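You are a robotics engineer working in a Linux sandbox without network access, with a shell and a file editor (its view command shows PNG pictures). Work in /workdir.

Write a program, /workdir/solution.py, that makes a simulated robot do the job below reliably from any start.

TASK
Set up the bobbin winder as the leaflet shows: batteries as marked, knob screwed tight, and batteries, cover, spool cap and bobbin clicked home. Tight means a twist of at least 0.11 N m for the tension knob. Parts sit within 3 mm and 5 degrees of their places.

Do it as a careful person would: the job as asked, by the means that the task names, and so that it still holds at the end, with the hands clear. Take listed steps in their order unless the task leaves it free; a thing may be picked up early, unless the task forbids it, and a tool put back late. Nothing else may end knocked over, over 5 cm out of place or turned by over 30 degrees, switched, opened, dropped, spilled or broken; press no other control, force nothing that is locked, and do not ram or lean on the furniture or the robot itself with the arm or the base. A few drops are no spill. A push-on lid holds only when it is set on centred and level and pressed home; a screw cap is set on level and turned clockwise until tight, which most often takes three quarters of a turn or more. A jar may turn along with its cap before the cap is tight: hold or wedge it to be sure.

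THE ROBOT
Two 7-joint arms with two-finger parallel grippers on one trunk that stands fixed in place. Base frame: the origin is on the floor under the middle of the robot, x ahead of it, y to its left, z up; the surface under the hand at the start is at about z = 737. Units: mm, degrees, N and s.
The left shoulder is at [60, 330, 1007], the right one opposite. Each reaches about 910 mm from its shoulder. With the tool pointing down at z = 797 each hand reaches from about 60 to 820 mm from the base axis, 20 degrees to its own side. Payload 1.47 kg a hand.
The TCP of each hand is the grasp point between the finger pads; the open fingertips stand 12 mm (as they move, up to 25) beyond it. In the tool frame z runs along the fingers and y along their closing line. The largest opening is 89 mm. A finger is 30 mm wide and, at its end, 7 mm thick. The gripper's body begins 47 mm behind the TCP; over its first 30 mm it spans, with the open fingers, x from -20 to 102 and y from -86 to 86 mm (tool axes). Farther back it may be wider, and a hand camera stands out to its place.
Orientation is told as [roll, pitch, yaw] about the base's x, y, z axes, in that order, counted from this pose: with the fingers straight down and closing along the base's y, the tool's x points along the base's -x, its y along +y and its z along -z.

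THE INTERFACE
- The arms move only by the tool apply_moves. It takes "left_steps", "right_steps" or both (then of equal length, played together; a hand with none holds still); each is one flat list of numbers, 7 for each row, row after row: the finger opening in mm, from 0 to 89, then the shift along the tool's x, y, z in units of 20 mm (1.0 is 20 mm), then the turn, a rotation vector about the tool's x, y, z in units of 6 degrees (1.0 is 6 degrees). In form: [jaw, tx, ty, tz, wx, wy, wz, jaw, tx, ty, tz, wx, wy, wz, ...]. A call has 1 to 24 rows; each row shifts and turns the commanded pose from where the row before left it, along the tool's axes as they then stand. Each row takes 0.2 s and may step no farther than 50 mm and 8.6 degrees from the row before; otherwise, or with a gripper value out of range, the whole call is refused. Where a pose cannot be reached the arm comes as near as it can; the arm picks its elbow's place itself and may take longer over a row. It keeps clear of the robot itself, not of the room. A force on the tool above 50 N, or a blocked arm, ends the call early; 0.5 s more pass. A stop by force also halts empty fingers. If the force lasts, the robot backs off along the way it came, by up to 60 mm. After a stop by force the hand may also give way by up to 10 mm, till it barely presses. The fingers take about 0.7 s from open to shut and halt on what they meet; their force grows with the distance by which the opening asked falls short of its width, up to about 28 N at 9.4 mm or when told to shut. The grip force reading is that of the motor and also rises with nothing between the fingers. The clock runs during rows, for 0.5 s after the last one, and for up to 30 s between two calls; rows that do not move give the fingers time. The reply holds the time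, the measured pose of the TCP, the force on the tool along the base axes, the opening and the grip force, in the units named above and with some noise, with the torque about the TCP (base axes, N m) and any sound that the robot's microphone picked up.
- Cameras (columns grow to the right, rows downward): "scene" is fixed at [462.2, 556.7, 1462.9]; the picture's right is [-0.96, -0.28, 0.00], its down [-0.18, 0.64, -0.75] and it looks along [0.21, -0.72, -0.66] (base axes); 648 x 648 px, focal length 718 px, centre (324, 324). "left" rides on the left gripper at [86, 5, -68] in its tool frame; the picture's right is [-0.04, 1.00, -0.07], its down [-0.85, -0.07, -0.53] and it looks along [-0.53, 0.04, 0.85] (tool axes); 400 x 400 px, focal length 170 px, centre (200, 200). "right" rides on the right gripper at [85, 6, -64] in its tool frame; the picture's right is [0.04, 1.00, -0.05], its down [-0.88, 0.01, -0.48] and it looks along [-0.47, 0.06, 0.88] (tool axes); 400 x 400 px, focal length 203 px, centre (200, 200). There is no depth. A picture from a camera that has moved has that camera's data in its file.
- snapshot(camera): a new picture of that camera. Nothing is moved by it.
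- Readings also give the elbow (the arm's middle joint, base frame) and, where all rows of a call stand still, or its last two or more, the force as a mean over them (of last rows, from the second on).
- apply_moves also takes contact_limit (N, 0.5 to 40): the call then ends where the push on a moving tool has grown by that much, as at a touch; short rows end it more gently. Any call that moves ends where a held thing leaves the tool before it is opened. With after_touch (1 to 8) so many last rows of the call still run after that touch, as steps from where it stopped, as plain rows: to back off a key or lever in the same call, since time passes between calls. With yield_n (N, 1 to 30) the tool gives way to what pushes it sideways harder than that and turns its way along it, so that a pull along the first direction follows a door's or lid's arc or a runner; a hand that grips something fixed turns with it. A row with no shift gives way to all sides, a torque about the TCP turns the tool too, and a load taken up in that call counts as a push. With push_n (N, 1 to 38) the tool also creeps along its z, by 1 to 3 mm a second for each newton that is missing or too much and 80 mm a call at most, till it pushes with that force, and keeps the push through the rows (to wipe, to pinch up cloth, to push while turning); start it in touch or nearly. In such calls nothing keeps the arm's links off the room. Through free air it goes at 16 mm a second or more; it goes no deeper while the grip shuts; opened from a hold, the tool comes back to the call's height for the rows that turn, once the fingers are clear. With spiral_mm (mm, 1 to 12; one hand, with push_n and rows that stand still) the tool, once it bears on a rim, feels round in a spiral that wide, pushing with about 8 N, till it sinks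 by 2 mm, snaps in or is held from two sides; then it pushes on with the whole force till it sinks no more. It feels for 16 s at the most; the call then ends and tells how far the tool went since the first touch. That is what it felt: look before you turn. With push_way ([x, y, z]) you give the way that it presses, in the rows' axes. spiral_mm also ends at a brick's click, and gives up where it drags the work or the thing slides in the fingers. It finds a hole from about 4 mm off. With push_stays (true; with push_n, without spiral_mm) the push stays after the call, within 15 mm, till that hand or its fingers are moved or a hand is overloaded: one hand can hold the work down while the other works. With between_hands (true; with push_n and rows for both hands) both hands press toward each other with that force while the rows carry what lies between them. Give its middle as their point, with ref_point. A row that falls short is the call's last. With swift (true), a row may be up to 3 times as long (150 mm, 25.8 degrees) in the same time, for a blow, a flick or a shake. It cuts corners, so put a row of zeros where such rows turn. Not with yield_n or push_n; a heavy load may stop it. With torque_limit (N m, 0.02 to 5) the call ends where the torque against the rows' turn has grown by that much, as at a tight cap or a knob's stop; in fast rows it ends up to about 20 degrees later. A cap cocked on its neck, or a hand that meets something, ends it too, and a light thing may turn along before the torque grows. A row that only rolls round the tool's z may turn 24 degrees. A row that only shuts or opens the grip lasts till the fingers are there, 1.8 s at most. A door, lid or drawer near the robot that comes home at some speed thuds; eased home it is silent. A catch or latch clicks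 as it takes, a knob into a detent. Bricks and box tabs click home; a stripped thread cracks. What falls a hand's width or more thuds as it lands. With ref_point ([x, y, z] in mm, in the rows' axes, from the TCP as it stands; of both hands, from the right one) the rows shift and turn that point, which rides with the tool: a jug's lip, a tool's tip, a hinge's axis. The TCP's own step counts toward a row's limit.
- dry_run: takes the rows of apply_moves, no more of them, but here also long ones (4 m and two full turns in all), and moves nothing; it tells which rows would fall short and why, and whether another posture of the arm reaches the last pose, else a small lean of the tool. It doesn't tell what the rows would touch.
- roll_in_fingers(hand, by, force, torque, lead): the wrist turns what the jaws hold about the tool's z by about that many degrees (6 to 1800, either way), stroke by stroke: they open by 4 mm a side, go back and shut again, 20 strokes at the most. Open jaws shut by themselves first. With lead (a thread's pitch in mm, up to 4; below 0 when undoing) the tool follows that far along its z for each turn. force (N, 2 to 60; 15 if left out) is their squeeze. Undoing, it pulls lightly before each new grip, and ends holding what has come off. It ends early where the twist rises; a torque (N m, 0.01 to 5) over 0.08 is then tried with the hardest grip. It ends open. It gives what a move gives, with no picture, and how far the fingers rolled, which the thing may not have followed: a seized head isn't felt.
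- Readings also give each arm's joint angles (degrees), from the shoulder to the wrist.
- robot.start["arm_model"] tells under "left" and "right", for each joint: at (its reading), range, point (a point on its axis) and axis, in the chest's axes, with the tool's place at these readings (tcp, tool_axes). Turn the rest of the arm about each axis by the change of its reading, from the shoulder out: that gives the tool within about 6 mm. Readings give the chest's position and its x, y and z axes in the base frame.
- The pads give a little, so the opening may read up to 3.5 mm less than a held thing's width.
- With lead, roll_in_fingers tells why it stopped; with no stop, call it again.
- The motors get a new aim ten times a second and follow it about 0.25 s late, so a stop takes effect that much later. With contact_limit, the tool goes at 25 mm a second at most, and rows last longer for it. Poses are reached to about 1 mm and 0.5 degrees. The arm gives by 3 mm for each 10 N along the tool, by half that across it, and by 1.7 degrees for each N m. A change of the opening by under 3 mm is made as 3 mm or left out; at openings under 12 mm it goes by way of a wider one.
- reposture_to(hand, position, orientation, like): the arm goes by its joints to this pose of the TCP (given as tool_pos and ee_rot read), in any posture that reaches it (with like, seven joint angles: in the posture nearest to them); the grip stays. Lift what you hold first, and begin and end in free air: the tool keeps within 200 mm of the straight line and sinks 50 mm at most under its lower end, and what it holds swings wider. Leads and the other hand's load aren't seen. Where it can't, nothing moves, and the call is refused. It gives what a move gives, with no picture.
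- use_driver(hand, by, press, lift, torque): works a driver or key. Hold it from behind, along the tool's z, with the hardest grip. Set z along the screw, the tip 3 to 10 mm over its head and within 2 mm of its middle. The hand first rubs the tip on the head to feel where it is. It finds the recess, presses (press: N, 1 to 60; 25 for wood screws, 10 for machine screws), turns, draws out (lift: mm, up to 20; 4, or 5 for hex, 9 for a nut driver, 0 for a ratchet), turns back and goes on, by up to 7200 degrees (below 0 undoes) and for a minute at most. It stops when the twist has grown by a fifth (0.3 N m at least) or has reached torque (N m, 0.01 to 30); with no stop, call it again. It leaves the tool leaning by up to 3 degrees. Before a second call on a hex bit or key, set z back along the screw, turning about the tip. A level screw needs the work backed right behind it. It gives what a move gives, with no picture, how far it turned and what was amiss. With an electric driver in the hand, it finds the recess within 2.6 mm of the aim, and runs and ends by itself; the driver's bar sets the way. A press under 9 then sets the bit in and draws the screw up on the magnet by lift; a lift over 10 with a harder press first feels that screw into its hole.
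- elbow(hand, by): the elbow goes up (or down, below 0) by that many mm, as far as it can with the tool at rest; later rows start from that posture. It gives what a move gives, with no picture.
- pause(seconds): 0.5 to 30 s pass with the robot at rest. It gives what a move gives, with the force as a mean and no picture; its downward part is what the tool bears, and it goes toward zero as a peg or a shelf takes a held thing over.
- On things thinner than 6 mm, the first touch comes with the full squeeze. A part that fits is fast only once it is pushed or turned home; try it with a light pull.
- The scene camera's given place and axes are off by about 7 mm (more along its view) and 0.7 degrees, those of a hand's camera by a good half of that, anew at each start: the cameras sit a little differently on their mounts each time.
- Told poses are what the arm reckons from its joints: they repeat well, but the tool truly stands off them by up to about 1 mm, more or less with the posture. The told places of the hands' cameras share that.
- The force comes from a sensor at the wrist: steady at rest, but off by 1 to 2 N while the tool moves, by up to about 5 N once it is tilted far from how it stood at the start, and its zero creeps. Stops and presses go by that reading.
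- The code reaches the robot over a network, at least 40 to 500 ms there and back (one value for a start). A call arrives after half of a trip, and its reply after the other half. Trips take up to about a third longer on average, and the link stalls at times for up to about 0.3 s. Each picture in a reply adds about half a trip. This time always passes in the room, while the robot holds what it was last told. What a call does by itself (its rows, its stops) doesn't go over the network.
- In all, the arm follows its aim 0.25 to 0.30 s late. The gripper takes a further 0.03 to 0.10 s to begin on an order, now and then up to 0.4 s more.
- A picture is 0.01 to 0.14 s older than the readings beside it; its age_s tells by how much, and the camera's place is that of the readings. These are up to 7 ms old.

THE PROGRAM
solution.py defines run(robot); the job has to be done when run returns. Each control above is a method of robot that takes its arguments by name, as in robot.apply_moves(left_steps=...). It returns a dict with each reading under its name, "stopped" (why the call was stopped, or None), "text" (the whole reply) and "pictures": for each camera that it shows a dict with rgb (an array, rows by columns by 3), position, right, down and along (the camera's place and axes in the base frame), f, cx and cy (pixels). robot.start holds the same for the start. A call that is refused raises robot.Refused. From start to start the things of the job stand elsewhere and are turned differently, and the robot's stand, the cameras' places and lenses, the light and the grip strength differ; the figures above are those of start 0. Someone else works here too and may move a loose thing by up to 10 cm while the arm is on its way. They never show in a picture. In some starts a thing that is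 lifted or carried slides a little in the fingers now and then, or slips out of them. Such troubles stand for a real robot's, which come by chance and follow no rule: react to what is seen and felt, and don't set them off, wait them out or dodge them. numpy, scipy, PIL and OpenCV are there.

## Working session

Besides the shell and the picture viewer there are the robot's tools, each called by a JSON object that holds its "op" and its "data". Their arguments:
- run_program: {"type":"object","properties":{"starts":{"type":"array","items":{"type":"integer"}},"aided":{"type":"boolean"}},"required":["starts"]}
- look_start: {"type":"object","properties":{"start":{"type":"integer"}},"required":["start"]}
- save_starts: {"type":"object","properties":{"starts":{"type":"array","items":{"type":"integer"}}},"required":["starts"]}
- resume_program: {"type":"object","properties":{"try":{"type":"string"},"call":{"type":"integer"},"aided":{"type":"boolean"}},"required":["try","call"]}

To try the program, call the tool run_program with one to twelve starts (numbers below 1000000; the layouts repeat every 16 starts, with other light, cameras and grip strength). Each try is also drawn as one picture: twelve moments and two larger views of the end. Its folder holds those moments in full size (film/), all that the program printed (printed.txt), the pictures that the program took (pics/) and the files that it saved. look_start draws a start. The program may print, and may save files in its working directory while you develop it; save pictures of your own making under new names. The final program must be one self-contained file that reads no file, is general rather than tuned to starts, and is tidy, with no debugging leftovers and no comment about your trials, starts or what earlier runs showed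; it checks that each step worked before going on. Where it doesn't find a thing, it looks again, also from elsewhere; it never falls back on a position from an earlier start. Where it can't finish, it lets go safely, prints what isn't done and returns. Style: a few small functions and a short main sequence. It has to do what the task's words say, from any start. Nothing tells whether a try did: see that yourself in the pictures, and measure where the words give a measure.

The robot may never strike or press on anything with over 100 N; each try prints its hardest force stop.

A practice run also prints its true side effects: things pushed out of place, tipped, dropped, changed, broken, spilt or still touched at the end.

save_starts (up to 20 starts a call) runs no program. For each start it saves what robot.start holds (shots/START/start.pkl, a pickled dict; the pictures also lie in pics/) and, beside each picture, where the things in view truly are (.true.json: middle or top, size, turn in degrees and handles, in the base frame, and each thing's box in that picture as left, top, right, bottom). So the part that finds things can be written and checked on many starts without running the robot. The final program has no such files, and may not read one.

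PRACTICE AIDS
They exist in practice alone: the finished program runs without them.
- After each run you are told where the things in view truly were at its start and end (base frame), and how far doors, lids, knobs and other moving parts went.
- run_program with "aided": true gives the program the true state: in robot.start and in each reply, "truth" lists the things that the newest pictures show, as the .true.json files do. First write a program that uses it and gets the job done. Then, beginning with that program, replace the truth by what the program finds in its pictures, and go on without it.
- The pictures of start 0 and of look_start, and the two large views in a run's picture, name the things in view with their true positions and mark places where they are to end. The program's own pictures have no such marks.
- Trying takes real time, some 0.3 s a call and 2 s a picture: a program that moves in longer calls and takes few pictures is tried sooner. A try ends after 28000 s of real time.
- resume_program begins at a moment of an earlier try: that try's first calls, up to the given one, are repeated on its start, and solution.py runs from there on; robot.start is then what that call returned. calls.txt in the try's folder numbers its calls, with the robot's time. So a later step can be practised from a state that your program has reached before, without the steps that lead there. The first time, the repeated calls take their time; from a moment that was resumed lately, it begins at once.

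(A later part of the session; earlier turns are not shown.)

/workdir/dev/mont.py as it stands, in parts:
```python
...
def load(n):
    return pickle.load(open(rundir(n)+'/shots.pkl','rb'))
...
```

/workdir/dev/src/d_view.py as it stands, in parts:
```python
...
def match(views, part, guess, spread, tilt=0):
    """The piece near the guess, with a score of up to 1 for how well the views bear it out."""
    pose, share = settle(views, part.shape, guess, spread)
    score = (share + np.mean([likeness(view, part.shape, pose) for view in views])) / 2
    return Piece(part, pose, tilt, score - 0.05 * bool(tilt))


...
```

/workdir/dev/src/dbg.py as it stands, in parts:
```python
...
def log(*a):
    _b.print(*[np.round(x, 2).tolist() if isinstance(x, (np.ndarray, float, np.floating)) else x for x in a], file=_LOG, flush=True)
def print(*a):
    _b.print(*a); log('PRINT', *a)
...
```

```bash
cd /workdir && cat dev/src/e_bench.py dev/src/f_job.py dev/src/dbg.py
```

```text
# ---------------------------------------------------------------- the bench

class Bench:
    """Keeps track of the winder and of the parts round it."""

    def __init__(self, robot):
        self.hands = self.right, self.left = Hand(robot, "right"), Hand(robot, "left")
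        self.loose = []    # the pieces that lie about, in the base frame
        self.fitted = []   # the pieces on their seats, in the winder's frame

    @property
    def scale(self):
        return scale_of(self.right.winder)

    def use(self, hand):
        """Sends the other hand home, out of this one's way."""
        for other in self.hands:
            if other is not hand and norm(place_of(other.pose - other.home())) > 10:
                other.travel(other.home())
        return hand

    def look_twice(self, target, distance=230):
        """Two views of the target, taken by the hand on its side of the winder."""
        hand = self.use(self.left if moved(inv(self.right.winder), target)[1] > 30 else self.right)
        hand.go(hand.aloft(hand.pose))
        hand.grip(89)
        return hand.look_twice(target, distance)

    def fitted_solids(self, hand):
        return [moved(hand.winder @ piece.pose, piece.part.points) for piece in self.fitted]

    def notice(self, views):
        """Brings the list of loose pieces up to date; gives those that the views show on the board."""
        hand, seen = views[0].hand, []
        views = [view.without([moved(hand.winder, BODY), *self.fitted_solids(hand)]) for view in views]
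        due = [part for part in PARTS if sum(piece.part is part for piece in self.fitted) < 1 + (part is BATTERY)]
        for piece in sorted((piece for part in due for piece in spot_parts(views, part)), key=lambda p: -p.score):
            if piece.score > 0.55 and on_board(hand, piece) and all(apart(piece, other) for other in seen):
                seen.append(piece)
        self.loose = seen + [piece for piece in self.loose if all(apart(piece, other) for other in seen) and not all(
            view.shows(view.project(moved(piece.pose, piece.part.points))).mean() > 0.6 for view in views)]
        log('loose', *[(p.part.name[-6:], *np.round(place_of(p.pose)[:2]).astype(int).tolist(), p.tilt, round(float(p.score), 2)) for p in self.loose], len(seen))
        return seen

    def follow_winder(self, views, guess=None):
        """Measures anew where the winder stands, as it is not fixed; tells whether it was found."""
        hand = views[0].hand
        views = [view.without(self.fitted_solids(hand)) for view in views]
        pose, share = settle(views, WINDER, hand.winder if guess is None else guess, (4, 4, 0, 3))
        log('winder', place_of(pose), heading(pose[:, 0]), 'moved', place_of(pose - hand.winder), share)
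        if share > 0.45:
            change = pose @ inv(hand.winder)
            self.right.winder, self.left.winder = change @ self.right.winder, change @ self.left.winder
        return share > 0.45

    def obstacles(self, hand, but=None):
        """Points on all that the hand must keep clear of, but for one loose piece."""
        solids = [BODY, WINDER[2][0], *FITTINGS, *(moved(piece.pose, piece.part.points) for piece in self.fitted)]
        solids += [moved(inv(hand.winder) @ piece.pose, piece.part.points) for piece in self.loose if piece is not but]
        columns = np.vstack([points * (1, 1, share) for points in solids for share in (1, 0.85, 0.7, 0.55, 0.4)])
        columns = columns[np.unique(columns // 5, axis=0, return_index=True)[1]]
        leaflet = np.array([(200 + 0.2 * z, y, z) for y in range(-280, 281, 20) for z in range(0, 280, 20)])
        return moved(hand.winder, np.vstack([columns, leaflet / scale_of(hand.winder)]))


def apart(piece, other):
    return norm(moved(piece.pose, piece.part.points).mean(0) - moved(other.pose, other.part.points).mean(0)) > 24


def on_winder(hand, piece):
    x, y, _ = place_of(inv(hand.winder) @ piece.pose)
    return abs(x) < 64 and abs(y) < 102


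def on_board(hand, piece):
    """Whether the piece lies beside the winder and short of the leaflet, which has pictures of the parts."""
    x, y, _ = place_of(inv(hand.winder) @ piece.pose)
    return -220 < x < 200 and abs(y) < 450 and not on_winder(hand, piece)


# ---------------------------------------------------------------- choosing poses

SPARE = 16.0   # the fingers open by this much more than a part's width
TIP = 75       # a part that has fallen over is turned by this much at a time


def gap(pose, boxes, obstacles):
    """The least distance from the boxes, at this pose, to the obstacles; 20 at the most."""
    points = moved(inv(pose), obstacles)
    points = points[np.all((points > boxes.min((0, 1)) - 20) & (points < boxes.max((0, 1)) + 20), axis=1), None]
    return norm(np.maximum(np.maximum(boxes[:, 0] - points, points - boxes[:, 1]), 0), axis=2).min(initial=20)


def strain(hand, pose, jaw, obstacles):
    """How awkward a pose of the tool is; infinite where it is out of reach or something is in the way."""
    if hand.stretch(shift(z=60) @ pose) > 640 or hand.wrist_turn(pose) > 150:
        return np.inf
    boxes = gripper_boxes(jaw)
    room = gap(pose, boxes, obstacles)
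    if room < 0.5 or moved(pose, corners(boxes))[..., 2].min() < hand.level + 0.8:
        return np.inf
    return norm(hand.coordinates(pose)[3:5]) / 10 + hand.wrist_turn(pose) / 100 + 15 / (room + 1)


def easiest(hand, base, choices, jaw, obstacles):
    """The least strain among these poses of the tool, given in the frame base, and that choice."""
    return min(((strain(hand, base @ choice, jaw, obstacles), choice) for choice in choices), key=lambda e: e[0])


def alike(part, grasp):
    """The grasps that cannot be told from this one, as the part looks the same when it is turned."""
    if part is BATTERY:
        return [turn(x=angle) @ grasp for angle in range(-35, 36, 5)]
    return [turn(z=angle) @ grasp for angle in range(0, 360, 180 if part is COVER else 15)]


def grasps(part, scale, tilt, final):
    """The ways to hold a part, each as a drawback, the width held and the tool's pose in the part's frame.

    Unless the grasp is the final one, it only has to serve for setting the part down elsewhere.
    """
    def grasp(drawback, height, lean=0, ahead=0.0, deeper=0.0, yaw=0, roll=0, width=part.width):
        return drawback, width * scale, (shift(z=height) @ sized(1 / scale) @ turn(z=yaw) @ turn(x=roll) @ turn(y=-lean)
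                                         @ DOWN @ shift(x=ahead, z=deeper - tip_length(width * scale)))

    def clear(height, lean, ahead=0.0):
        return height + (15 - ahead) * abs(np.sin(np.radians(lean))) / scale, lean, ahead

    if tilt:
        widest = part.shape[0][0]
        return [grasp(0, widest[:, 2].mean(), lean, ahead, 3, yaw, width=np.ptp(widest[:, 1]))
                for lean, ahead, yaw in product((abs(tilt) - 20, TIP - 20 - abs(tilt)), (0, 8), (0, 180))]
    if part is COVER:
        rolled = [grasp(6 + lean / 10, *clear(31.5 - 20 * abs(np.tan(np.radians(roll))), lean, 0.44 * lean), 2.5, 0, roll)
                  for lean, roll in product((0, 10, 20), (-26, -20, 20, 26))]
        return [grasp(0, *clear(part.hold, lean)) for lean in range(-20, 41, 10)] + rolled
    if part is BATTERY:
        usual = [grasp(abs(lean) / 5, *clear(0, lean), -part.hold, yaw) for lean in range(-20, 31, 10) for yaw in (0, 180)]
        aside = [grasp(4, -3, ahead=ahead, yaw=yaw, width=49) for ahead, yaw in product((-7, 7), (-90, 90))]
    else:
        usual = [grasp(0, *clear(part.hold, lean, min(0.44 * lean, 11))) for lean in range(0, 41, 10)]
        aside = [grasp(4, part.hold, ahead=ahead) for ahead in (-8, 8)]
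    return usual if final else usual + aside


@dataclass
class Plan:
    """How a part is taken up and put on: the tool's poses in the part's frame at both ends."""
    strain: float
    hand: Hand
    width: float
    take: np.ndarray
    put: np.ndarray


def plan_grasp(bench, piece, seat=None):
    """The easiest way to take a piece, and to bring it to its seat if that is given; None if there is none."""
    plans, part = [], piece.part
    for hand in bench.hands:
        obstacles = bench.obstacles(hand, but=piece)
        for drawback, width, grasp in grasps(part, bench.scale, piece.tilt, final=seat is not None):
            taking, take = easiest(hand, piece.pose, alike(part, grasp), width + SPARE, obstacles)
            putting, put = 0, take
            if seat is not None and taking < np.inf:
                goal = hand.winder @ seat @ shift(z=part.caught / 2)
                putting, put = easiest(hand, goal, alike(part, grasp), width + SPARE / 2, obstacles)
            plans.append(Plan(drawback + taking + putting, hand, width, take, put))
    return min((plan for plan in plans if plan.strain < np.inf), key=lambda plan: plan.strain, default=None)


def plan_touch(bench, hands, point, jaw, leans=(0, 10, 20, 30, 40)):
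    """The hand that best brings its fingertips to a point of the winder, and its pose there."""
    plans = []
    for hand in hands:
        choices = [shift(*point) @ sized(1 / scale_of(hand.winder)) @ turn(z=yaw) @ turn(y=-lean) @ DOWN
                   @ shift(x=15 if lean else 0, z=-tip_length(jaw)) for yaw, lean in product(range(0, 360, 15), leans)]
        plans.append((*easiest(hand, shift(z=8) @ hand.winder, choices, jaw, bench.obstacles(hand)), hand))
    least, pose, hand = min(plans, key=lambda plan: plan[0])
    if least == np.inf:
        raise Failed("the winder is out of reach")
    return bench.use(hand), hand.winder @ pose


def free_places(bench, hand):
    """The poses in which the hand can leave what it holds on the near side of the board, the nearest first."""
    part, obstacles = hand.held.part, bench.obstacles(hand)
    tilt = hand.held.tilt - TIP * np.sign(hand.held.tilt)
    spots = [(-97, y) for y in (-60, 0, 60)] + [(-60, side * y) for side in (-1, 1) for y in range(150, 301, 30)]
    spots.sort(key=lambda spot: norm(moved(hand.winder, (*spot, 0)) - place_of(hand.pose)))
    for spot, yaw in product(spots, range(0, 360, 30)):
        pose = hand.winder @ shift(*spot, 7 * bool(tilt)) @ turn(z=yaw) @ part.resting(tilt)
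        if gap(pose, bounds(part.points), obstacles) > 17 and moved(inv(hand.winder) @ pose, part.points)[:, 0].min() > -124:
            least, grasp = easiest(hand, pose, alike(part, inv(hand.held.pose)), hand.opening + SPARE, obstacles)
            if least < 9:
                yield pose, grasp


# ---------------------------------------------------------------- the job

HOVER = 45.0          # the last look at a part is taken from this far behind the grasp
CLICK_FORCE = 42.0    # the hardest press, in N
TIGHT = 0.16          # the twist for the knob, in N m
LOOKOUTS = (50, 220), (-20, 60), (120, 100), (-70, 250), (110, 320)   # in the winder's frame, on either side


def find_winder(bench):
    for hand, y in product(bench.hands, (-40, -160, 80)):
        rough = spot_winder(bench.use(hand).look_at(np.array([660, y, hand.level]), 340))
        if rough is not None:
            return rough
    raise Failed("the winder is not to be seen")


def gauge(bench, hand, rough):
    """Measures the winder and the mount of this hand's camera by views and a touch; gives the views."""
    side, plate = np.sign(hand.shoulder[1]), moved(rough, (0, 0, PLATE_TOP))
    views = [bench.use(hand).look_at(plate, distance, lean, side * spin)
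             for distance, lean, spin in ((230, 25, -75), (330, 28, 0), (220, 5, 0), (230, 25, 75))]
    hand.winder, hand.mount = measure_winder(views, rough, height_spread=12)
    _, touching = plan_touch(bench, [hand], (-2, -30, PLATE_TOP), 0)
    hand.grip(0)
    hand.travel(shift(z=12) @ touching)
    if not hand.touch(shift(z=-10) @ touching):
        raise Failed("the winder is not where it was seen")
    hand.bear_down(2, touching[2, 3] - 10)
    log('touched', hand.pose[2, 3] - touching[2, 3], hand.coordinates(touching))
    felt = shift(z=hand.pose[2, 3] - touching[2, 3]) @ hand.winder
    hand.winder, hand.mount = measure_winder(views, felt, height_spread=0.1)
    hand.go(hand.aloft(hand.pose))
    return views


def survey(bench):
    """Measures the winder with both hands; gives the views of it."""
    for hand in bench.hands:
        hand.unfold()
    rough = find_winder(bench)
    views = [view for hand in bench.hands for view in gauge(bench, hand, rough)]
    scale = np.mean([scale_of(hand.winder) for hand in bench.hands])
    for hand in bench.hands:
        hand.winder = hand.winder @ sized(scale / scale_of(hand.winder))
    return views


def find(bench, part):
    """Looks for a loose part of this kind: where one was last seen, then all over the board and on the winder."""
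    sides = (1, -1) if part in (BATTERY, COVER) else (-1, 1)
    places = [place_of(piece.pose) for piece in bench.loose if piece.part is part]
    places += [moved(bench.right.winder, (x, side * y, 0)) for (x, y), side in product(LOOKOUTS, sides)]
    doubtful = []
    for place in places:
        views = bench.look_twice(place)
        pieces = [piece for piece in bench.notice(views) if piece.part is part]
        if not pieces or pieces[0].score < 0.72:
            hand = views[0].hand
            views = [view.without(bench.fitted_solids(hand)) for view in views]
            pieces += [piece for floor in (PLATE_TOP, 38, 52) for piece in spot_parts(views, part, floor)
                       if on_winder(hand, piece) and piece.score > 0.6]
        doubtful += pieces
        if any(piece.score >= 0.72 for piece in pieces):
            break
    if not doubtful:
        raise Failed(f"the {part.name} is not to be found")
    piece = max(doubtful, key=lambda piece: piece.score)
    bench.loose = [piece] + [other for other in bench.loose if apart(piece, other)]
    return piece


def pick_up(bench, piece, plan):
    """Grips the piece; tells whether it was still there at the last look."""
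    hand, part = bench.use(plan.hand), piece.part
    hand.go(hand.aloft(hand.pose))
    hand.grip(plan.width + SPARE)
    hand.travel(piece.pose @ plan.take @ shift(z=-HOVER))
    pose, share = settle([hand.look()], part.shape, piece.pose, (3, 3, 0, 2 * (part in (BATTERY, COVER))), (6, 4, 2))
    log('hover', place_of(pose - piece.pose), share); check(part, hand, pose)
    if share < 0.4 or norm(place_of(pose - piece.pose)) > 6:
        return False
    grasp = pose @ plan.take
    if hand.touch(grasp, force=5) and norm(place_of(hand.pose - grasp)) > 4:
        raise Failed(f"something is in the way of the {part.name}")
    hand.grip(0)
    if abs(hand.opening - plan.width - 3) > 8:
        raise Failed(f"the {part.name} is not between the fingers")
    ahead, _, deeper = place_of(inv(grasp) @ hand.pose)
    hand.held = Piece(part, inv(plan.put @ shift(ahead, 0, deeper)), piece.tilt)
    bench.loose.remove(piece)
    return True


def carry(bench, hand, end):
    """Carries the held part to this pose of the tool, high enough to clear what lies between."""
    boxes = np.vstack([gripper_boxes(hand.opening), bounds(moved(hand.held.pose, hand.held.part.points))])
    obstacles = bench.obstacles(hand)
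    for height in max(hand.pose[2, 3] + 20, end[2, 3]) + np.arange(0, 130, 8):
        over = [hand.within_reach(shift(z=height - pose[2, 3]) @ pose) for pose in (hand.pose, end)]
        if all(gap(pose, boxes, obstacles) > 11 for pose in hand.line(*over, step=10)):
            break
    hand.go(over[0], step=15)
    hand.go(over[1], end, step=20)


def release(hand):
    hand.ease_off()
    hand.grip(min(hand.opening + 10, 89))
    hand.held = None
    hand.go(hand.pose @ shift(z=-HOVER), step=10)


def set_down(bench, hand, seat):
    """Leaves the held part on the board, if possible where it can be taken straight to its seat."""
    places = list(islice(free_places(bench, hand), 40))
    if not places:
        raise Failed("there is no room on the board")
    part = hand.held.part
    pose, grasp = next((place for place in places if hand.held.tilt or plan_grasp(bench, Piece(part, place[0]), seat)), places[0])
    log('NOTE set down', place_of(pose), hand.coordinates(pose @ grasp)[3:])
    hand.held.pose = inv(grasp)
    carry(bench, hand, shift(z=14) @ pose @ grasp)
    hand.touch(shift(z=-9) @ pose @ grasp)
    release(hand)
    bench.loose.insert(0, Piece(part, pose))


def fetch(bench, part, seat):
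    """Takes up a part in a grasp that suits its seat; one that lies badly is first set down better."""
    for _ in range(8):
        piece = find(bench, part)
        direct = not piece.tilt and on_board(bench.right, piece) and plan_grasp(bench, piece, seat)
        plan = direct or plan_grasp(bench, piece)
        if not plan:
            raise Failed(f"the {part.name} is out of reach")
        log('plan', plan.hand.name, plan.strain, plan.hand.coordinates(piece.pose @ plan.take), piece.tilt, piece.score, bool(direct))
        if pick_up(bench, piece, plan):
            if direct:
                return plan.hand
            set_down(bench, plan.hand, seat)
    raise Failed(f"the {part.name} cannot be taken up")


def set_on(bench, goal):
    """Fetches a part and sets it on the winder, so that it is guided toward its seat."""
    part = goal.part
    hand = fetch(bench, part, goal.pose)
    carry(bench, hand, hand.winder @ goal.pose @ shift(z=part.entry + 14) @ inv(hand.held.pose))
    if not bench.follow_winder([hand.look()]):
        raise Failed("the winder has been moved")
    check(part, hand, hand.pose @ hand.held.pose)
    home = hand.winder @ goal.pose @ inv(hand.held.pose)
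    caught = home[2, 3] + part.caught * bench.scale
    for ahead in (0, 3, -3):
        aside = shift(*ahead * home[:2, 0]) @ home
        hand.go(shift(z=(part.entry + 6) * bench.scale) @ aside)
        hand.touch(shift(z=-2) @ aside)
        log('touch at', place_of(hand.pose - home))
        hand.bear_down(7, home[2, 3])
        if hand.pose[2, 3] > caught:
            hand.feel_round(3)
            log('spiral to', place_of(hand.pose - home))
            hand.bear_down(7, home[2, 3])
        log('down at', place_of(hand.pose - home))
        if hand.pose[2, 3] < caught:
            return release(hand)
        hand.go(shift(z=6) @ hand.pose)
    raise Failed(f"the {part.name} does not go on")


def is_set_on(bench, goal):
    """Looks at the winder; tells whether the part is on its seat or on the way into it."""
    views = bench.look_twice(moved(bench.right.winder, (0, 0, PLATE_TOP)))
    if not bench.follow_winder(views):
        raise Failed("the winder has been moved")
    hand, part = views[0].hand, goal.part
    views = [view.without([solid for solid, piece in zip(bench.fitted_solids(hand), bench.fitted) if piece.part is part])
             for view in views]
    piece = match(views, part, hand.winder @ goal.pose @ shift(z=4), (2, 2, 4, 2))
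    x, y, z = place_of(inv(hand.winder @ goal.pose) @ piece.pose)
    log('seated', np.array([x, y, z]), piece.score); check(part, hand, hand.winder @ goal.pose)
    return piece.score > 0.6 and np.hypot(x, y) < 4 and -4 < z < part.caught + 2


def press(bench, goal, force):
    """Presses a part down with the fingertips, at most till it clicks; gives its height above its seat."""
    part, jaw = goal.part, 14 if goal.part in (SPOOL, BOBBIN) else 0
    hand, home = plan_touch(bench, bench.hands, moved(goal.pose, (0, 0, part.top)), jaw)
    hand.go(hand.aloft(hand.pose))
    hand.grip(jaw)
    hand.travel(shift(z=22) @ home)
    hand.touch(shift(z=-4) @ home)
    log('press from', place_of(hand.pose - home), hand.coordinates(home)[3:])
    hand.bear_down(force, home[2, 3] - 4, click=True)
    height = hand.pose[2, 3] - home[2, 3]
    log('pressed to', place_of(hand.pose - home), hand.heard)
    hand.ease_off()
    hand.go(hand.pose @ shift(z=-HOVER), step=10)
    return height


def screw_tight(bench, goal, height):
    """Turns the knob, which stands this high above its seat, down its thread till it is tight."""
    jaw = KNOB.width * bench.scale + SPARE
    hand, home = plan_touch(bench, bench.hands, moved(goal.pose, (0, 0, KNOB.hold + 1)), jaw, leans=(0,))
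    hand.go(hand.aloft(hand.pose))
    hand.grip(jaw)
    hand.travel(shift(z=30) @ home)
    hand.go(shift(z=height) @ home, contact_limit=5)
    hand.grip(0)
    hand.bear_down(4, home[2, 3])
    for _ in range(8):
        reply = hand.read(hand.robot.roll_in_fingers(hand=hand.name, by=1800, force=20, torque=TIGHT, lead=1.0))
        log('knob at', place_of(hand.pose - home))
        if reply["stopped"]:
            break
    hand.grip(jaw)
    hand.go(hand.pose @ shift(z=-HOVER), step=10)
    if "torque asked" not in str(reply["stopped"]):
        raise Failed("the tension knob does not get tight")


def fasten(bench, goal):
    """Clicks or screws a part home and makes sure by touch that it sits at its height."""
    part = goal.part
    height = press(bench, goal, CLICK_FORCE if part.clicks else 4)
    if part is KNOB:
        screw_tight(bench, goal, height)
        height = press(bench, goal, 4)
    if abs(height) > 2.5 or (part.clicks and not any("snap" in hand.heard for hand in bench.hands)):
        raise Failed(f"the {part.name} does not go home")


def recover(bench, seat):
    """Frees the hands after a mishap, and notes where a part that slipped out may lie."""
    for hand in bench.hands:
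        if hand.held:
            hand.grip(0)
        if hand.held and hand.opening < 6:
            x, y, _ = place_of(hand.pose)
            bench.loose.insert(0, Piece(hand.held.part, shift(x, y, hand.level)))
            hand.held = None
        if hand.held:
            set_down(bench, hand, seat)
        elif not hand.is_at(hand.aloft(hand.pose)):
            release(hand)


def fit_part(bench, goal):
    """Fits one part; after a mishap it sees how things stand and goes on from there."""
    bench.right.heard = bench.left.heard = ""
    for attempt in range(6):
        try:
            if not (attempt and is_set_on(bench, goal)):
                set_on(bench, goal)
                if not is_set_on(bench, goal):
                    raise Failed(f"the {goal.part.name} has not stayed on")
            fasten(bench, goal)
            bench.fitted.append(goal)
            return
        except Failed as error:
            trouble = error
            log('TROUBLE', error)
            recover(bench, goal.pose)
    raise trouble


def run(robot):
    bench = Bench(robot)
    views = survey(bench)
    steps = [(BATTERY, bay, plus_heading(views, bay)) for bay in BAYS]
    steps += [(COVER, HOLDER, 90), (KNOB, POST, 0), (SPOOL, PIN, 0), (CAP, PIN, 0), (BOBBIN, SPINDLE, 0)]
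    for part, spot, yaw in steps:
        log('=====', part.name)
        fit_part(bench, Piece(part, shift(*spot, part.seat) @ turn(z=yaw)))
    bench.use(None)

# ---------------------------------------------------------------- development only
import pickle as _pickle, builtins as _b, time as _time
_LOG = open('log.txt', 'w')
def log(*a):
    _b.print(*[np.round(x, 2).tolist() if isinstance(x, (np.ndarray, float, np.floating)) else x for x in a], file=_LOG, flush=True)
def print(*a):
    _b.print(*a); log('PRINT', *a)
TRUTH = {}
_KNOWN = ('stopped', 'text', 't', 'truth', 'pictures', 'chest position', 'chest axes', 'taken')
class Spy:
    def __init__(s, robot):
        s._r, s.start, s.Refused, s.n, s.shots, s.last = robot, robot.start, robot.Refused, 0, [], robot.start
        s.tag = ''
        s._truth(robot.start)
    def _truth(s, r):
        seen = {}
        for t in r.get('truth') or []:
            seen.setdefault(t['name'], []).append(t)
        TRUTH.update(seen)
    def __getattr__(s, name):
        def call(**k):
            try:
                r = getattr(s._r, name)(**k)
            except s.Refused as e:
                log('REFUSED', name, str(e)[:300]); raise
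            s.n += 1
            s._truth(r)
            if name == 'snapshot':
                c = k['camera']; pic = dict(r['pictures'][c]); pic.update(cam=c, truth=r.get('truth'), call=s.n)
                import inspect
                pic['tag'] = s.tag or '<'.join(f.function for f in inspect.stack(0)[3:5])
                if c != 'scene':
                    pic.update(p=np.array(s.last[c + '_tool_pos']), R=Rotation.from_euler('xyz', s.last[c + '_ee_rot'], degrees=True).as_matrix() @ np.diag([-1., 1, -1]), opening=s.last[c + '_opening'])
                log(f'#{s.n} shot {len(s.shots)} {c} {pic["tag"]}')
                s.shots.append(pic)
            elif name == 'dry_run':
                log(f'#{s.n} dry', r['text'][:200])
            else:
                s.last = r
                h = k.get('hand') or ('left' if 'left_steps' in k else 'right')
                opt = {a: (np.round(b, 2).tolist() if isinstance(b, (list, float)) else b) for a, b in k.items() if 'steps' not in a and a not in ('hand', 'position', 'orientation', 'like', 'push_way')}
                extra = [l for l in r['text'].split('\n') if not l.startswith(('left_', 'right_', 't:', 'chest', 'left joints', 'right joints'))]
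                log(f'#{s.n} t{r["t"]} {h[0]} {name[:5]}{len(k.get(h + "_steps", [])) // 7}', opt or '', r[h + '_tool_pos'], r[h + '_ee_rot'], 'F', r[h + '_wrist_force'], 'M', r[h + '_moment'], 'jaw', r[h + '_opening'], r[h + '_gripper_force'], 'q', [int(q) for q in r[h + '_joint angles']], *extra)
            return r
        return call
_NAMES = {BATTERY: 'battery', COVER: 'battery cover', KNOB: 'tension knob', SPOOL: 'large thread spool', CAP: 'spool cap', BOBBIN: 'large bobbin'}
def check(part, hand, pose):
    if _NAMES[part] not in TRUTH: return
    t = min(TRUTH[_NAMES[part]], key=lambda t: norm(np.array(t['centre']) - place_of(pose))); W = TRUTH['bobbin winder'][0]
    Tw = shift(*W['centre'][:2], W['foot_top_z'][0]) @ turn(z=W['yaw'] + 90) @ sized(W['size'][0] / 200)
    log('TRUE', part.name, 'true-est', np.array(t['centre']) - moved(pose, (0, 0, (part.points[:, 2].min() + part.top) / 2)), 'dyaw', round(wrapped(t['yaw'] - heading(pose[:, 0]))), 'tilt', t['tilt'],
        'in winder', moved(inv(Tw), t['centre']), 'winder true-est', place_of(Tw - hand.winder), W['yaw'] + 90 - heading(hand.winder[:, 0]))
_look = Hand.look
def _look2(hand):
    view = _look(hand)
    hand.robot.shots[-1].update(mount=hand.mount.copy(), winder=hand.winder.copy())
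    return view
Hand.look = _look2
_run = run
def run(robot):
    spy = Spy(robot)
    try:
        _run(spy)
    except Failed as e:
        print('FAILED', e)
    finally:
        log('cpu', _time.process_time())
        _pickle.dump(spy.shots, open('shots.pkl', 'wb'))
```

```bash
cd /workdir && grep -n -m1 -B14 -A8 "blocked" runs/014_start4/log.txt | cut -c1-330; echo; grep -n -m1 -B8 -A4 "blocked" runs/014_start20/log.txt | cut -c1-330; ls runs/014_start4
```

```text
201-down at [-0.19, -0.52, 3.3]
202-#157 t300.5 l apply3  [695.3, 32.8, 806.9] [0.0, 10.1, 84.5] F [-2.6, 0.0, -1.4] M [-0.14, 0.04, 0.09] jaw 37.6 27.7 q [20, 55, 2, 61, 8, 61, -77]
203-#158 t302.4 l apply1  [695.3, 32.7, 806.9] [0.3, 9.7, 84.5] F [-0.1, 0.6, -0.2] M [-0.09, -0.02, 0.02] jaw 47.5 0.1 q [21, 55, 2, 60, 8, 61, -77]
204-#159 t304.5 l apply6  [696.5, 40.1, 851.7] [0.2, 9.7, 84.5] F [-0.1, 0.6, -0.6] M [-0.1, -0.01, 0.01] jaw 47.5 0.1 q [20, 52, 2, 58, 8, 66, -76]
205-#160 t308.9 l apply18  [459.4, 329.8, 967.7] [-0.1, 10.0, 179.8] F [-0.6, -0.1, -0.5] M [0.02, -0.1, 0.01] jaw 47.5 0.0 q [15, -21, -14, 140, -7, 50, 5]
206-#161 t310.0 r apply2  [460.1, -329.9, 966.5] [-0.1, 10.0, -179.9] F [-0.4, -0.8, 0.2] M [0.13, -0.04, 0.03] jaw 88.9 0.2 q [-33, -23, 31, 139, 16, 52, -13]
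207-#162 t311.0 r apply1  [460.1, -329.9, 966.5] [-0.1, 10.0, -179.9] F [-0.5, -0.6, 0.4] M [0.1, -0.04, 0.02] jaw 88.9 0.1 q [-33, -23, 31, 139, 16, 52, -13]
208-#163 t314.9 r apply16  [606.6, 2.7, 896.9] [-20.8, 14.2, 153.3] F [0.0, -0.7, 0.1] M [0.11, 0.03, 0.03] jaw 88.9 0.0 q [-3, 27, 38, 107, -34, 28, 78]
209-#164 shot 25 right look_at<look_twice
210-#165 t319.4 r apply17  [610.6, -5.4, 897.2] [20.7, 14.3, -91.4] F [-0.3, -0.7, 0.1] M [0.11, 0.0, 0.03] jaw 88.9 0.1 q [-20, 37, 58, 105, -53, 35, -21]
211-#166 shot 26 right look_at<look_twice
212-winder [664.61, 31.8, 740.02] -5.38 moved [-0.17, -0.27, 0.0] 0.91
213-seated [0.37, -0.48, 0.05] 0.95
214-TRUE cover true-est [-0.34, 0.01, 1.47] dyaw -180 tilt 0 in winder [31.01, -0.49, 42.55] winder true-est [0.39, 0.2, -0.02] 0.38
215:#167 t323.4 r apply16  [521.9, -192.0, 936.1] [4.9, 15.2, -142.9] F [-0.5, -0.7, -0.2] M [0.1, -0.06, 0.01] jaw 88.9 0.0 q [-91, 15, 110, 132, -23, 38, -3] the right forearm leant on something, up to 45 N stops so far: 1 stopped in row 11 (right hand): the arm was blocked (forearm on something outside); the commanded pose is
216-TROUBLE stopped in row 11 (right hand): the arm was blocked (forearm on something outside); the commanded pose is now the measured one
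217-#168 t324.6 r apply2  [521.9, -192.0, 936.1] [4.9, 15.3, -142.8] F [-0.4, -0.5, 0.0] M [0.08, -0.03, 0.02] jaw 88.9 0.0 q [-91, 16, 110, 132, -23, 38, -3] stops so far: 1
218-#169 t325.5 r apply1  [521.9, -192.0, 936.1] [4.9, 15.3, -142.8] F [-0.6, -0.4, 0.0] M [0.07, -0.07, 0.01] jaw 88.9 0.1 q [-91, 16, 110, 132, -23, 38, -3] stops so far: 1
219-#170 t328.6 r apply12  [606.7, 2.2, 896.8] [-21.0, 14.1, 153.2] F [-0.2, -0.5, 0.1] M [0.09, 0.0, 0.02] jaw 88.9 0.1 q [-98, -37, 122, 105, 53, 35, 21] stops so far: 1
220-#171 shot 27 right look_at<look_twice
221-#172 t333.1 r apply17  [610.5, -5.6, 897.3] [21.0, 14.1, -91.4] F [-0.7, -0.6, 0.1] M [0.11, -0.06, 0.01] jaw 88.9 0.1 q [-114, -27, 141, 108, 34, 27, -78] stops so far: 1
222-#173 shot 28 right look_at<look_twice
223-winder [664.57, 31.51, 740.02] -5.41 moved [-0.04, -0.29, 0.0] 0.9

206-#161 t305.9 r apply1  [460.1, -330.7, 967.5] [-0.1, 10.2, -179.9] F [-0.3, 0.4, 0.3] M [-0.07, -0.04, -0.01] jaw 88.8 0.0 q [-28, -23, 25, 140, 13, 51, -10]
207-#162 t309.8 r apply16  [607.3, 2.1, 897.5] [-21.1, 14.2, 153.2] F [0.6, -0.1, -0.1] M [0.01, 0.08, 0.02] jaw 88.8 0.0 q [-1, 26, 35, 108, -31, 26, 76]
208-#163 shot 30 right look_at<look_twice
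209-#164 t314.2 r apply17  [611.7, -5.5, 898.3] [20.9, 14.0, -91.4] F [0.6, 0.0, 0.1] M [-0.02, 0.09, 0.02] jaw 88.8 0.0 q [-17, 35, 54, 106, -49, 34, -23]
210-#165 shot 31 right look_at<look_twice
211-winder [665.12, 32.49, 740.15] -5.36 moved [-0.22, 0.37, 0.0] 0.98
212-seated [0.38, -1.22, -0.83] 0.87
213-TRUE cover true-est [0.39, -0.73, 1.66] dyaw -180 tilt 0 in winder [32.07, -0.4, 42.55] winder true-est [-0.12, -0.49, -0.15] 0.36
214:#166 t318.2 r apply16  [515.9, -204.9, 937.5] [4.2, 14.8, -146.5] F [0.1, 0.3, 0.2] M [-0.05, 0.03, -0.01] jaw 88.8 0.1 q [-102, 14, 119, 134, -19, 38, -3] the right forearm leant on something, up to 34 N stops so far: 1 stopped in row 11 (right hand): the arm was blocked (forearm on something outside); the commanded pose is
215-TROUBLE stopped in row 11 (right hand): the arm was blocked (forearm on something outside); the commanded pose is now the measured one
216-#167 t319.3 r apply2  [515.8, -204.9, 937.5] [4.2, 14.9, -146.5] F [0.1, 0.5, 0.2] M [-0.07, 0.03, -0.02] jaw 88.8 0.3 q [-102, 14, 119, 134, -19, 38, -3] stops so far: 1
217-#168 t320.2 r apply1  [515.9, -204.9, 937.5] [4.2, 14.9, -146.5] F [0.1, 0.5, 0.2] M [-0.07, 0.02, -0.02] jaw 88.8 0.1 q [-102, 14, 119, 134, -19, 38, -3] stops so far: 1
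218-#169 t323.3 r apply12  [606.8, 2.7, 896.9] [-21.1, 14.0, 153.3] F [0.4, 0.1, 0.2] M [-0.02, 0.07, 0.01] jaw 88.8 0.0 q [-104, -32, 131, 106, 44, 31, 26] stops so far: 1
calls.txt
film
film.png
log.txt
pics
printed.txt
shots.pkl
solution.py
```

View /workdir/runs/014_start4/film.png

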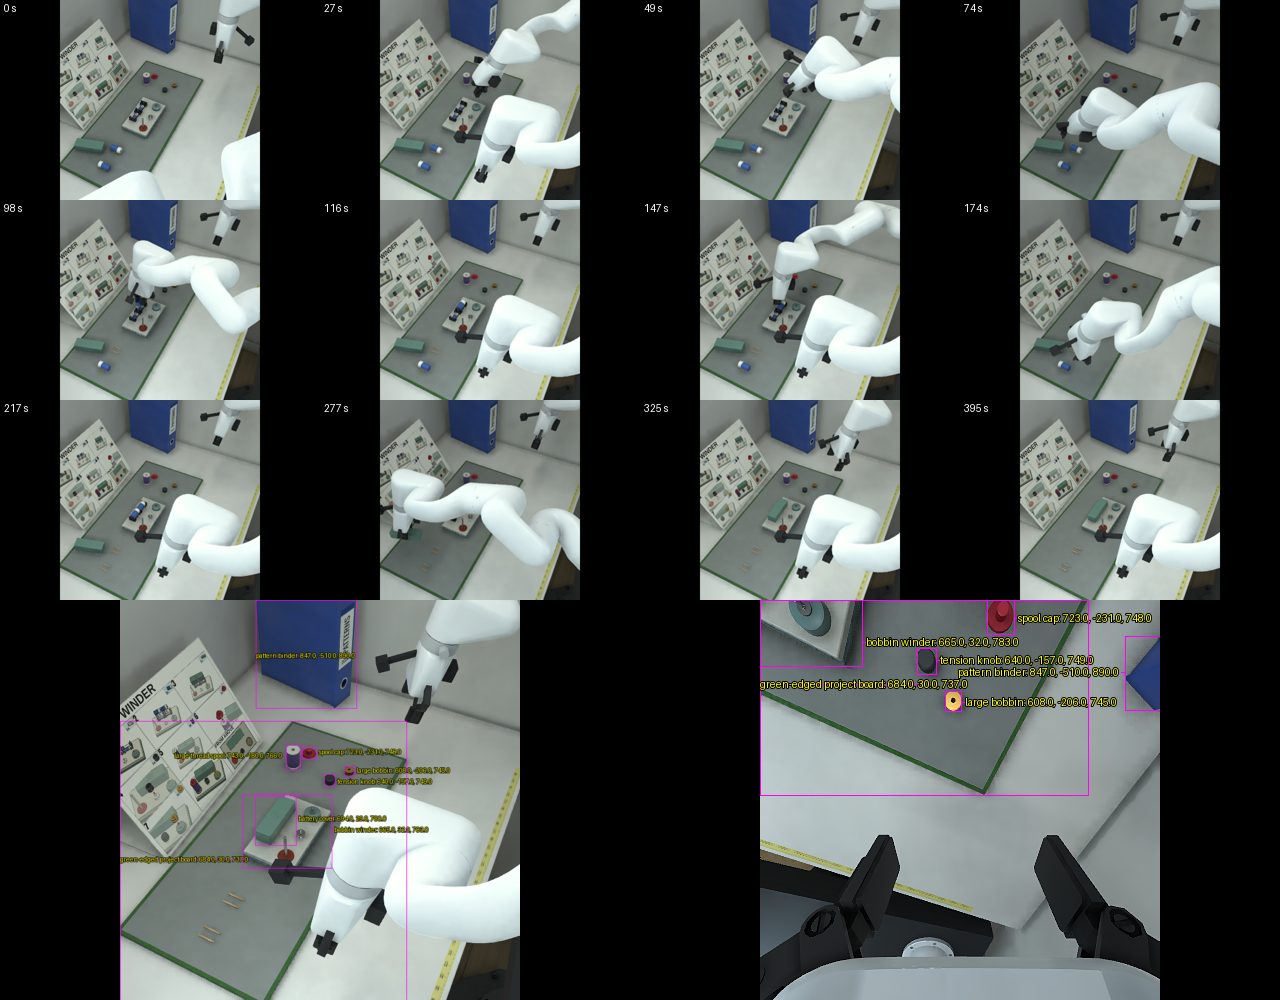

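```bash
cd /workdir && grep -n "blocked" runs/014_start4/log.txt | cut -c1-200; sed -n 215p runs/014_start4/log.txt; cat runs/014_start4/printed.txt | head -30; python3 - <<'E'
import pickle,numpy as np
s=pickle.load(open('shots/4/start.pkl','rb'))
print(s['arm_model']['right'])
print(s['right_elbow'],s['right_joint angles'])
E
ls runs/014_start4/film | head -20
```

```text
215:#167 t323.4 r apply16  [521.9, -192.0, 936.1] [4.9, 15.2, -142.9] F [-0.5, -0.7, -0.2] M [0.1, -0.06, 0.01] jaw 88.9 0.0 q [-91, 15, 110, 132, -23, 38, -3] the right forearm leant on something, up
216:TROUBLE stopped in row 11 (right hand): the arm was blocked (forearm on something outside); the commanded pose is now the measured one
226:#174 t337.4 r apply16  [503.9, -221.6, 941.9] [3.8, 13.5, -151.1] F [-0.3, -0.5, 0.1] M [0.09, -0.02, 0.01] jaw 88.9 0.1 q [-112, 15, 127, 135, -19, 41, 0] the right forearm leant on something, up
227:TROUBLE stopped in row 12 (right hand): the arm was blocked (forearm on something outside); the commanded pose is now the measured one
237:#181 t350.8 r apply16  [495.4, -254.2, 950.2] [1.7, 13.1, -160.0] F [-0.4, -0.8, -0.1] M [0.13, -0.05, 0.03] jaw 88.9 0.1 q [-125, 17, 137, 137, -17, 43, 2] the right forearm leant on something, u
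238:TROUBLE stopped in row 13 (right hand): the arm was blocked; the commanded pose is now the measured one
248:#188 t364.4 r apply16  [496.8, -249.2, 949.0] [1.6, 13.6, -158.3] F [-0.1, -0.4, -0.1] M [0.07, 0.02, 0.02] jaw 88.9 0.1 q [-124, 17, 136, 137, -16, 42, 1] the right forearm leant on something, up
249:TROUBLE stopped in row 13 (right hand): the arm was blocked (forearm on something outside); the commanded pose is now the measured one
260:#196 t380.1 r apply16  [492.2, -254.6, 948.8] [1.5, 13.2, -160.0] F [-0.3, -0.8, 0.1] M [0.12, -0.03, 0.03] jaw 88.9 0.1 q [-132, 16, 143, 138, -13, 42, 0] the right forearm leant on something, up
261:TROUBLE stopped in row 13 (right hand): the arm was blocked; the commanded pose is now the measured one
271:#203 t394.9 r apply16  [492.3, -254.3, 948.2] [2.2, 12.5, -160.0] F [-0.1, -1.0, 0.0] M [0.15, -0.01, 0.03] jaw 88.9 0.0 q [-130, 16, 142, 137, -15, 43, 1] the right forearm leant on something, up
272:TROUBLE stopped in row 13 (right hand): the arm was blocked; the commanded pose is now the measured one
273:PRINT FAILED stopped in row 13 (right hand): the arm was blocked; the commanded pose is now the measured one
#167 t323.4 r apply16  [521.9, -192.0, 936.1] [4.9, 15.2, -142.9] F [-0.5, -0.7, -0.2] M [0.1, -0.06, 0.01] jaw 88.9 0.0 q [-91, 15, 110, 132, -23, 38, -3] the right forearm leant on something, up to 45 N stops so far: 1 stopped in row 11 (right hand): the arm was blocked (forearm on something outside); the commanded pose is now the measured one
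FAILED stopped in row 13 (right hand): the arm was blocked; the commanded pose is now the measured one
{'at': [50.82, -19.28, -26.22, 127.61, -8.93, 70.06, -151.05], 'range': [[-175.0, 175.0], [-116.0, 118.0], [-175.0, 175.0], [-3.0, 181.0], [-175.0, 175.0], [-95.0, 178.0], [-175.0, 175.0]], 'point': [[60.0, -330.0, 0.0], [60.0, -330.0, 0.0], [-1.1, -405.0, 276.6], [45.0, -385.2, 292.1], [355.3, -227.1, 247.1], [355.3, -227.1, 247.1], [421.8, -190.4, 150.1]], 'axis': [[0.0, 0.0, 1.0], [-0.7752, 0.6317, 0.0], [-0.2085, -0.2559, 0.9439], [-0.432, 0.89, 0.1458], [0.8224, 0.4551, -0.3414], [-0.4843, 0.8749, -0.0001], [-0.0004, -0.0003, -1.0]], 'slides': [False, False, False, False, False, False, False], 'tcp': [421.7, -190.4, 0.3], 'tool_axes': [[-1.0, -0.0003, 0.0004], [-0.0003, 1.0, -0.0003], [-0.0004, -0.0003, -1.0]]}
[45.1, -384.9, 1299.2] [50.8, -19.3, -26.2, 127.6, -8.9, 70.1, -151.1]
00_0s.png
01_27s.png
02_49s.png
03_74s.png
04_98s.png
05_116s.png
06_147s.png
07_174s.png
08_217s.png
09_277s.png
10_325s.png
11_395s.png
```

```bash
cd /workdir && cat > dev/fk.py <<'E'
import pickle,numpy as np,re,sys,glob
from scipy.spatial.transform import Rotation as R
s=pickle.load(open('/workdir/shots/4/start.pkl','rb'))
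def fk(name,q):
    m=s['arm_model'][name]; pts=np.array(m['point']+[m['tcp']],float); ax=np.array(m['axis'],float); T=np.array(m['tool_axes'],float)
    for i in range(7):
        r=R.from_rotvec(ax[i]*np.radians(q[i]-m['at'][i]))
        pts[i+1:]=r.apply(pts[i+1:]-pts[i])+pts[i]; ax[i+1:]=r.apply(ax[i+1:]) if i<6 else ax[i+1:]; T=r.apply(T)
    return pts+[0,0,1007],ax,T
if __name__=='__main__':
    np.set_printoptions(precision=0,suppress=True)
    for q in ([-91, 15, 110, 132, -23, 38, -3],[-112, 15, 127, 135, -19, 41, 0],[-132, 16, 143, 138, -13, 42, 0],[-33, -23, 31, 139, 16, 52, -13],[-20, 37, 58, 105, -53, 35, -21],[0,-21,0,140,0,50,0]):
        p,a,_=fk('right',q); print(q,p[2],p[3],p[4],np.round(a[3]*100))
    for f in sorted(glob.glob('/workdir/runs/01[34]_*/log.txt')):
        E={'l':[],'r':[]}
        for l in open(f):
            m=re.match(r'#\d+ t\S+ ([lr]) .* q (\[[^\]]*\])',l)
            if m: E[m[1]].append(fk('left' if m[1]=='l' else 'right',eval(m[2]))[0][3])
        print(f.split('/')[-2],*[(k,np.min(v,0),np.max(v,0)) for k,v in E.items() if v])
E
python3 dev/fk.py
```

```text
[-91, 15, 110, 132, -23, 38, -3] [  59. -406. 1290.] [ 108. -389. 1295.] [ 399. -249. 1156.] [-33.  91.  24.]
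[-112, 15, 127, 135, -19, 41, 0] [  32. -400. 1290.] [  82. -388. 1298.] [ 385. -271. 1163.] [-27.  94.  21.]
[-132, 16, 143, 138, -13, 42, 0] [   6. -390. 1289.] [  56. -381. 1300.] [ 369. -292. 1169.] [-21.  96.  17.]
[-33, -23, 31, 139, 16, 52, -13] [ -36. -268. 1277.] [  13. -268. 1294.] [ 348. -311. 1198.] [  7.  98. -20.]
[-20, 37, 58, 105, -53, 35, -21] [ 226. -390. 1241.] [ 262. -356. 1224.] [ 495. -124. 1101.] [-46.  73.  51.]
[0, -21, 0, 140, 0, 50, 0] [ -45. -330. 1281.] [   4. -330. 1299.] [ 341. -330. 1201.] [ -0. 100.  -0.]
013_start10 ('l', array([   9.,  135., 1041.]), array([ 342.,  449., 1300.])) ('r', array([   9., -344., 1078.]), array([ 342., -169., 1300.]))
013_start11 ('l', array([   5.,  182., 1119.]), array([ 307.,  342., 1300.])) ('r', array([   6., -348., 1118.]), array([ 328., -156., 1300.]))
013_start12 ('l', array([   9.,  103., 1086.]), array([ 314.,  330., 1300.])) ('r', array([   9., -330., 1177.]), array([ 300., -281., 1300.]))
013_start13 ('l', array([   9.,  186., 1110.]), array([ 304.,  339., 1302.])) ('r', array([   9., -330., 1203.]), array([ 276., -272., 1304.]))
013_start14 ('l', array([   8.,  166., 1118.]), array([ 317.,  378., 1300.])) ('r', array([   9., -330., 1133.]), array([ 311., -228., 1300.]))
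013_start15 ('l', array([   5.,  150., 1142.]), array([ 289.,  343., 1300.])) ('r', array([   9., -330., 1085.]), array([ 315., -197., 1303.]))
013_start3 ('l', array([   9.,  200., 1124.]), array([ 332.,  340., 1301.])) ('r', array([   9., -350., 1103.]), array([ 339., -159., 1302.]))
013_start4 ('l', array([   7.,  177., 1086.]), array([ 341.,  383., 1300.])) ('r', array([   9., -334., 1128.]), array([ 309., -220., 1300.]))
013_start6 ('l', array([   9.,  195., 1107.]), array([ 340.,  353., 1300.])) ('r', array([   9., -341., 1104.]), array([ 315., -166., 1302.]))
013_start7 ('l', array([   9.,  149., 1118.]), array([ 300.,  339., 1300.])) ('r', array([   9., -330., 1174.]), array([ 297., -263., 1302.]))
013_start8 ('l', array([   9.,  161., 1065.]), array([ 351.,  337., 1300.])) ('r', array([   9., -343., 1118.]), array([ 318., -168., 1300.]))
014_start14 ('l', array([   8.,  166., 1119.]), array([ 313.,  427., 1300.])) ('r', array([   9., -474., 1052.]), array([ 330.,  -54., 1300.]))
014_start15 ('l', array([   4.,  133., 1110.]), array([ 309.,  408., 1300.])) ('r', array([   5., -389., 1167.]), array([ 307., -252., 1303.]))
014_start20 ('l', array([   8.,  177., 1086.]), array([ 340.,  387., 1300.])) ('r', array([   8., -392., 1127.]), array([ 308., -161., 1301.]))
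014_start4 ('l', array([   8.,  178., 1086.]), array([ 340.,  388., 1300.])) ('r', array([   9., -394., 1128.]), array([ 312., -140., 1300.]))
```

```bash
cd /workdir && python3 - <<'E'
import pickle,numpy as np,cv2
ims=[]
for k in range(16):
    s=pickle.load(open(f'shots/{k}/start.pkl','rb'))
    im=np.ascontiguousarray(s['pictures']['scene']['rgb'][:,:,::-1]); im=cv2.resize(im,(324,324),interpolation=cv2.INTER_AREA)
    cv2.putText(im,str(k),(5,20),0,0.7,(0,0,255),2); ims.append(im)
    print(k,s['right_elbow'],s['left_elbow'],s['right_tool_pos'],s['left_tool_pos'],np.round(s['pictures']['scene']['position']))
cv2.imwrite('pics/v.png',np.vstack([np.hstack(ims[i:i+4]) for i in range(0,16,4)]))
E
```

```text
0 [2.0, -157.0, 1241.9] [98.0, 303.9, 1300.9] [370.1, -339.6, 1099.8] [457.3, 73.0, 1047.4] [ 462.  557. 1463.]
1 [51.0, -424.8, 1289.0] [41.9, 311.0, 1304.0] [416.3, -202.7, 1049.4] [385.5, 563.4, 1082.2] [ 148.  550. 1649.]
2 [46.8, -216.1, 1282.1] [60.1, 277.8, 1299.9] [427.3, -402.0, 1085.7] [412.1, 519.5, 1054.3] [ 238.  738. 1989.]
3 [98.1, -495.2, 1251.9] [75.0, 330.1, 1303.9] [410.2, -214.6, 1076.9] [445.4, 124.4, 1010.0] [-309. 1047. 1686.]
4 [45.1, -384.9, 1299.2] [140.0, 376.0, 1290.0] [421.7, -190.3, 1007.1] [458.4, 658.3, 1078.6] [ 333.  714. 1674.]
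5 [-6.0, -410.1, 1286.0] [137.1, 375.8, 1290.9] [388.8, -251.3, 1073.3] [483.4, 625.2, 1025.2] [ 430.  676. 1711.]
6 [-64.2, -378.0, 1272.9] [138.1, 376.9, 1290.1] [328.2, -213.2, 992.4] [474.0, 638.2, 1009.8] [ 189.  872. 1925.]
7 [7.0, -208.2, 1273.2] [61.9, 281.8, 1300.9] [235.0, -566.0, 1069.7] [397.7, 545.5, 1062.1] [ 256.   10. 1993.]
8 [24.0, -208.1, 1275.8] [137.9, 376.2, 1289.8] [438.7, -305.5, 999.1] [476.0, 635.8, 1011.7] [ 343.  981. 1906.]
9 [87.0, -506.0, 1245.0] [105.8, 299.0, 1298.9] [483.2, -349.5, 1019.4] [458.5, 60.0, 1018.5] [ 309.  562. 1373.]
10 [6.0, -379.9, 1294.9] [43.1, 309.1, 1303.1] [401.8, -229.0, 1092.8] [379.3, 571.6, 1073.2] [ 295.  117. 1836.]
11 [64.9, -394.2, 1298.0] [138.9, 373.9, 1290.0] [429.2, -172.3, 1072.0] [459.3, 657.0, 1053.3] [ 305.  127. 1847.]
12 [39.9, -446.1, 1279.9] [148.0, 356.9, 1289.9] [441.5, -300.5, 1021.5] [516.3, 571.7, 1010.3] [ 273.  644. 1615.]
13 [34.9, -452.9, 1277.2] [61.8, 281.0, 1301.0] [399.6, -233.2, 1055.0] [396.6, 547.3, 1052.4] [ 358.  760. 1569.]
14 [68.0, -468.0, 1270.9] [41.0, 310.0, 1303.0] [452.7, -283.4, 1019.6] [378.2, 572.8, 1065.1] [ 318.  -33. 1826.]
15 [39.0, -525.1, 1230.9] [48.9, 297.9, 1303.0] [418.1, -331.9, 1010.5] [411.3, 522.4, 1033.5] [ 356.  720. 1579.]
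```

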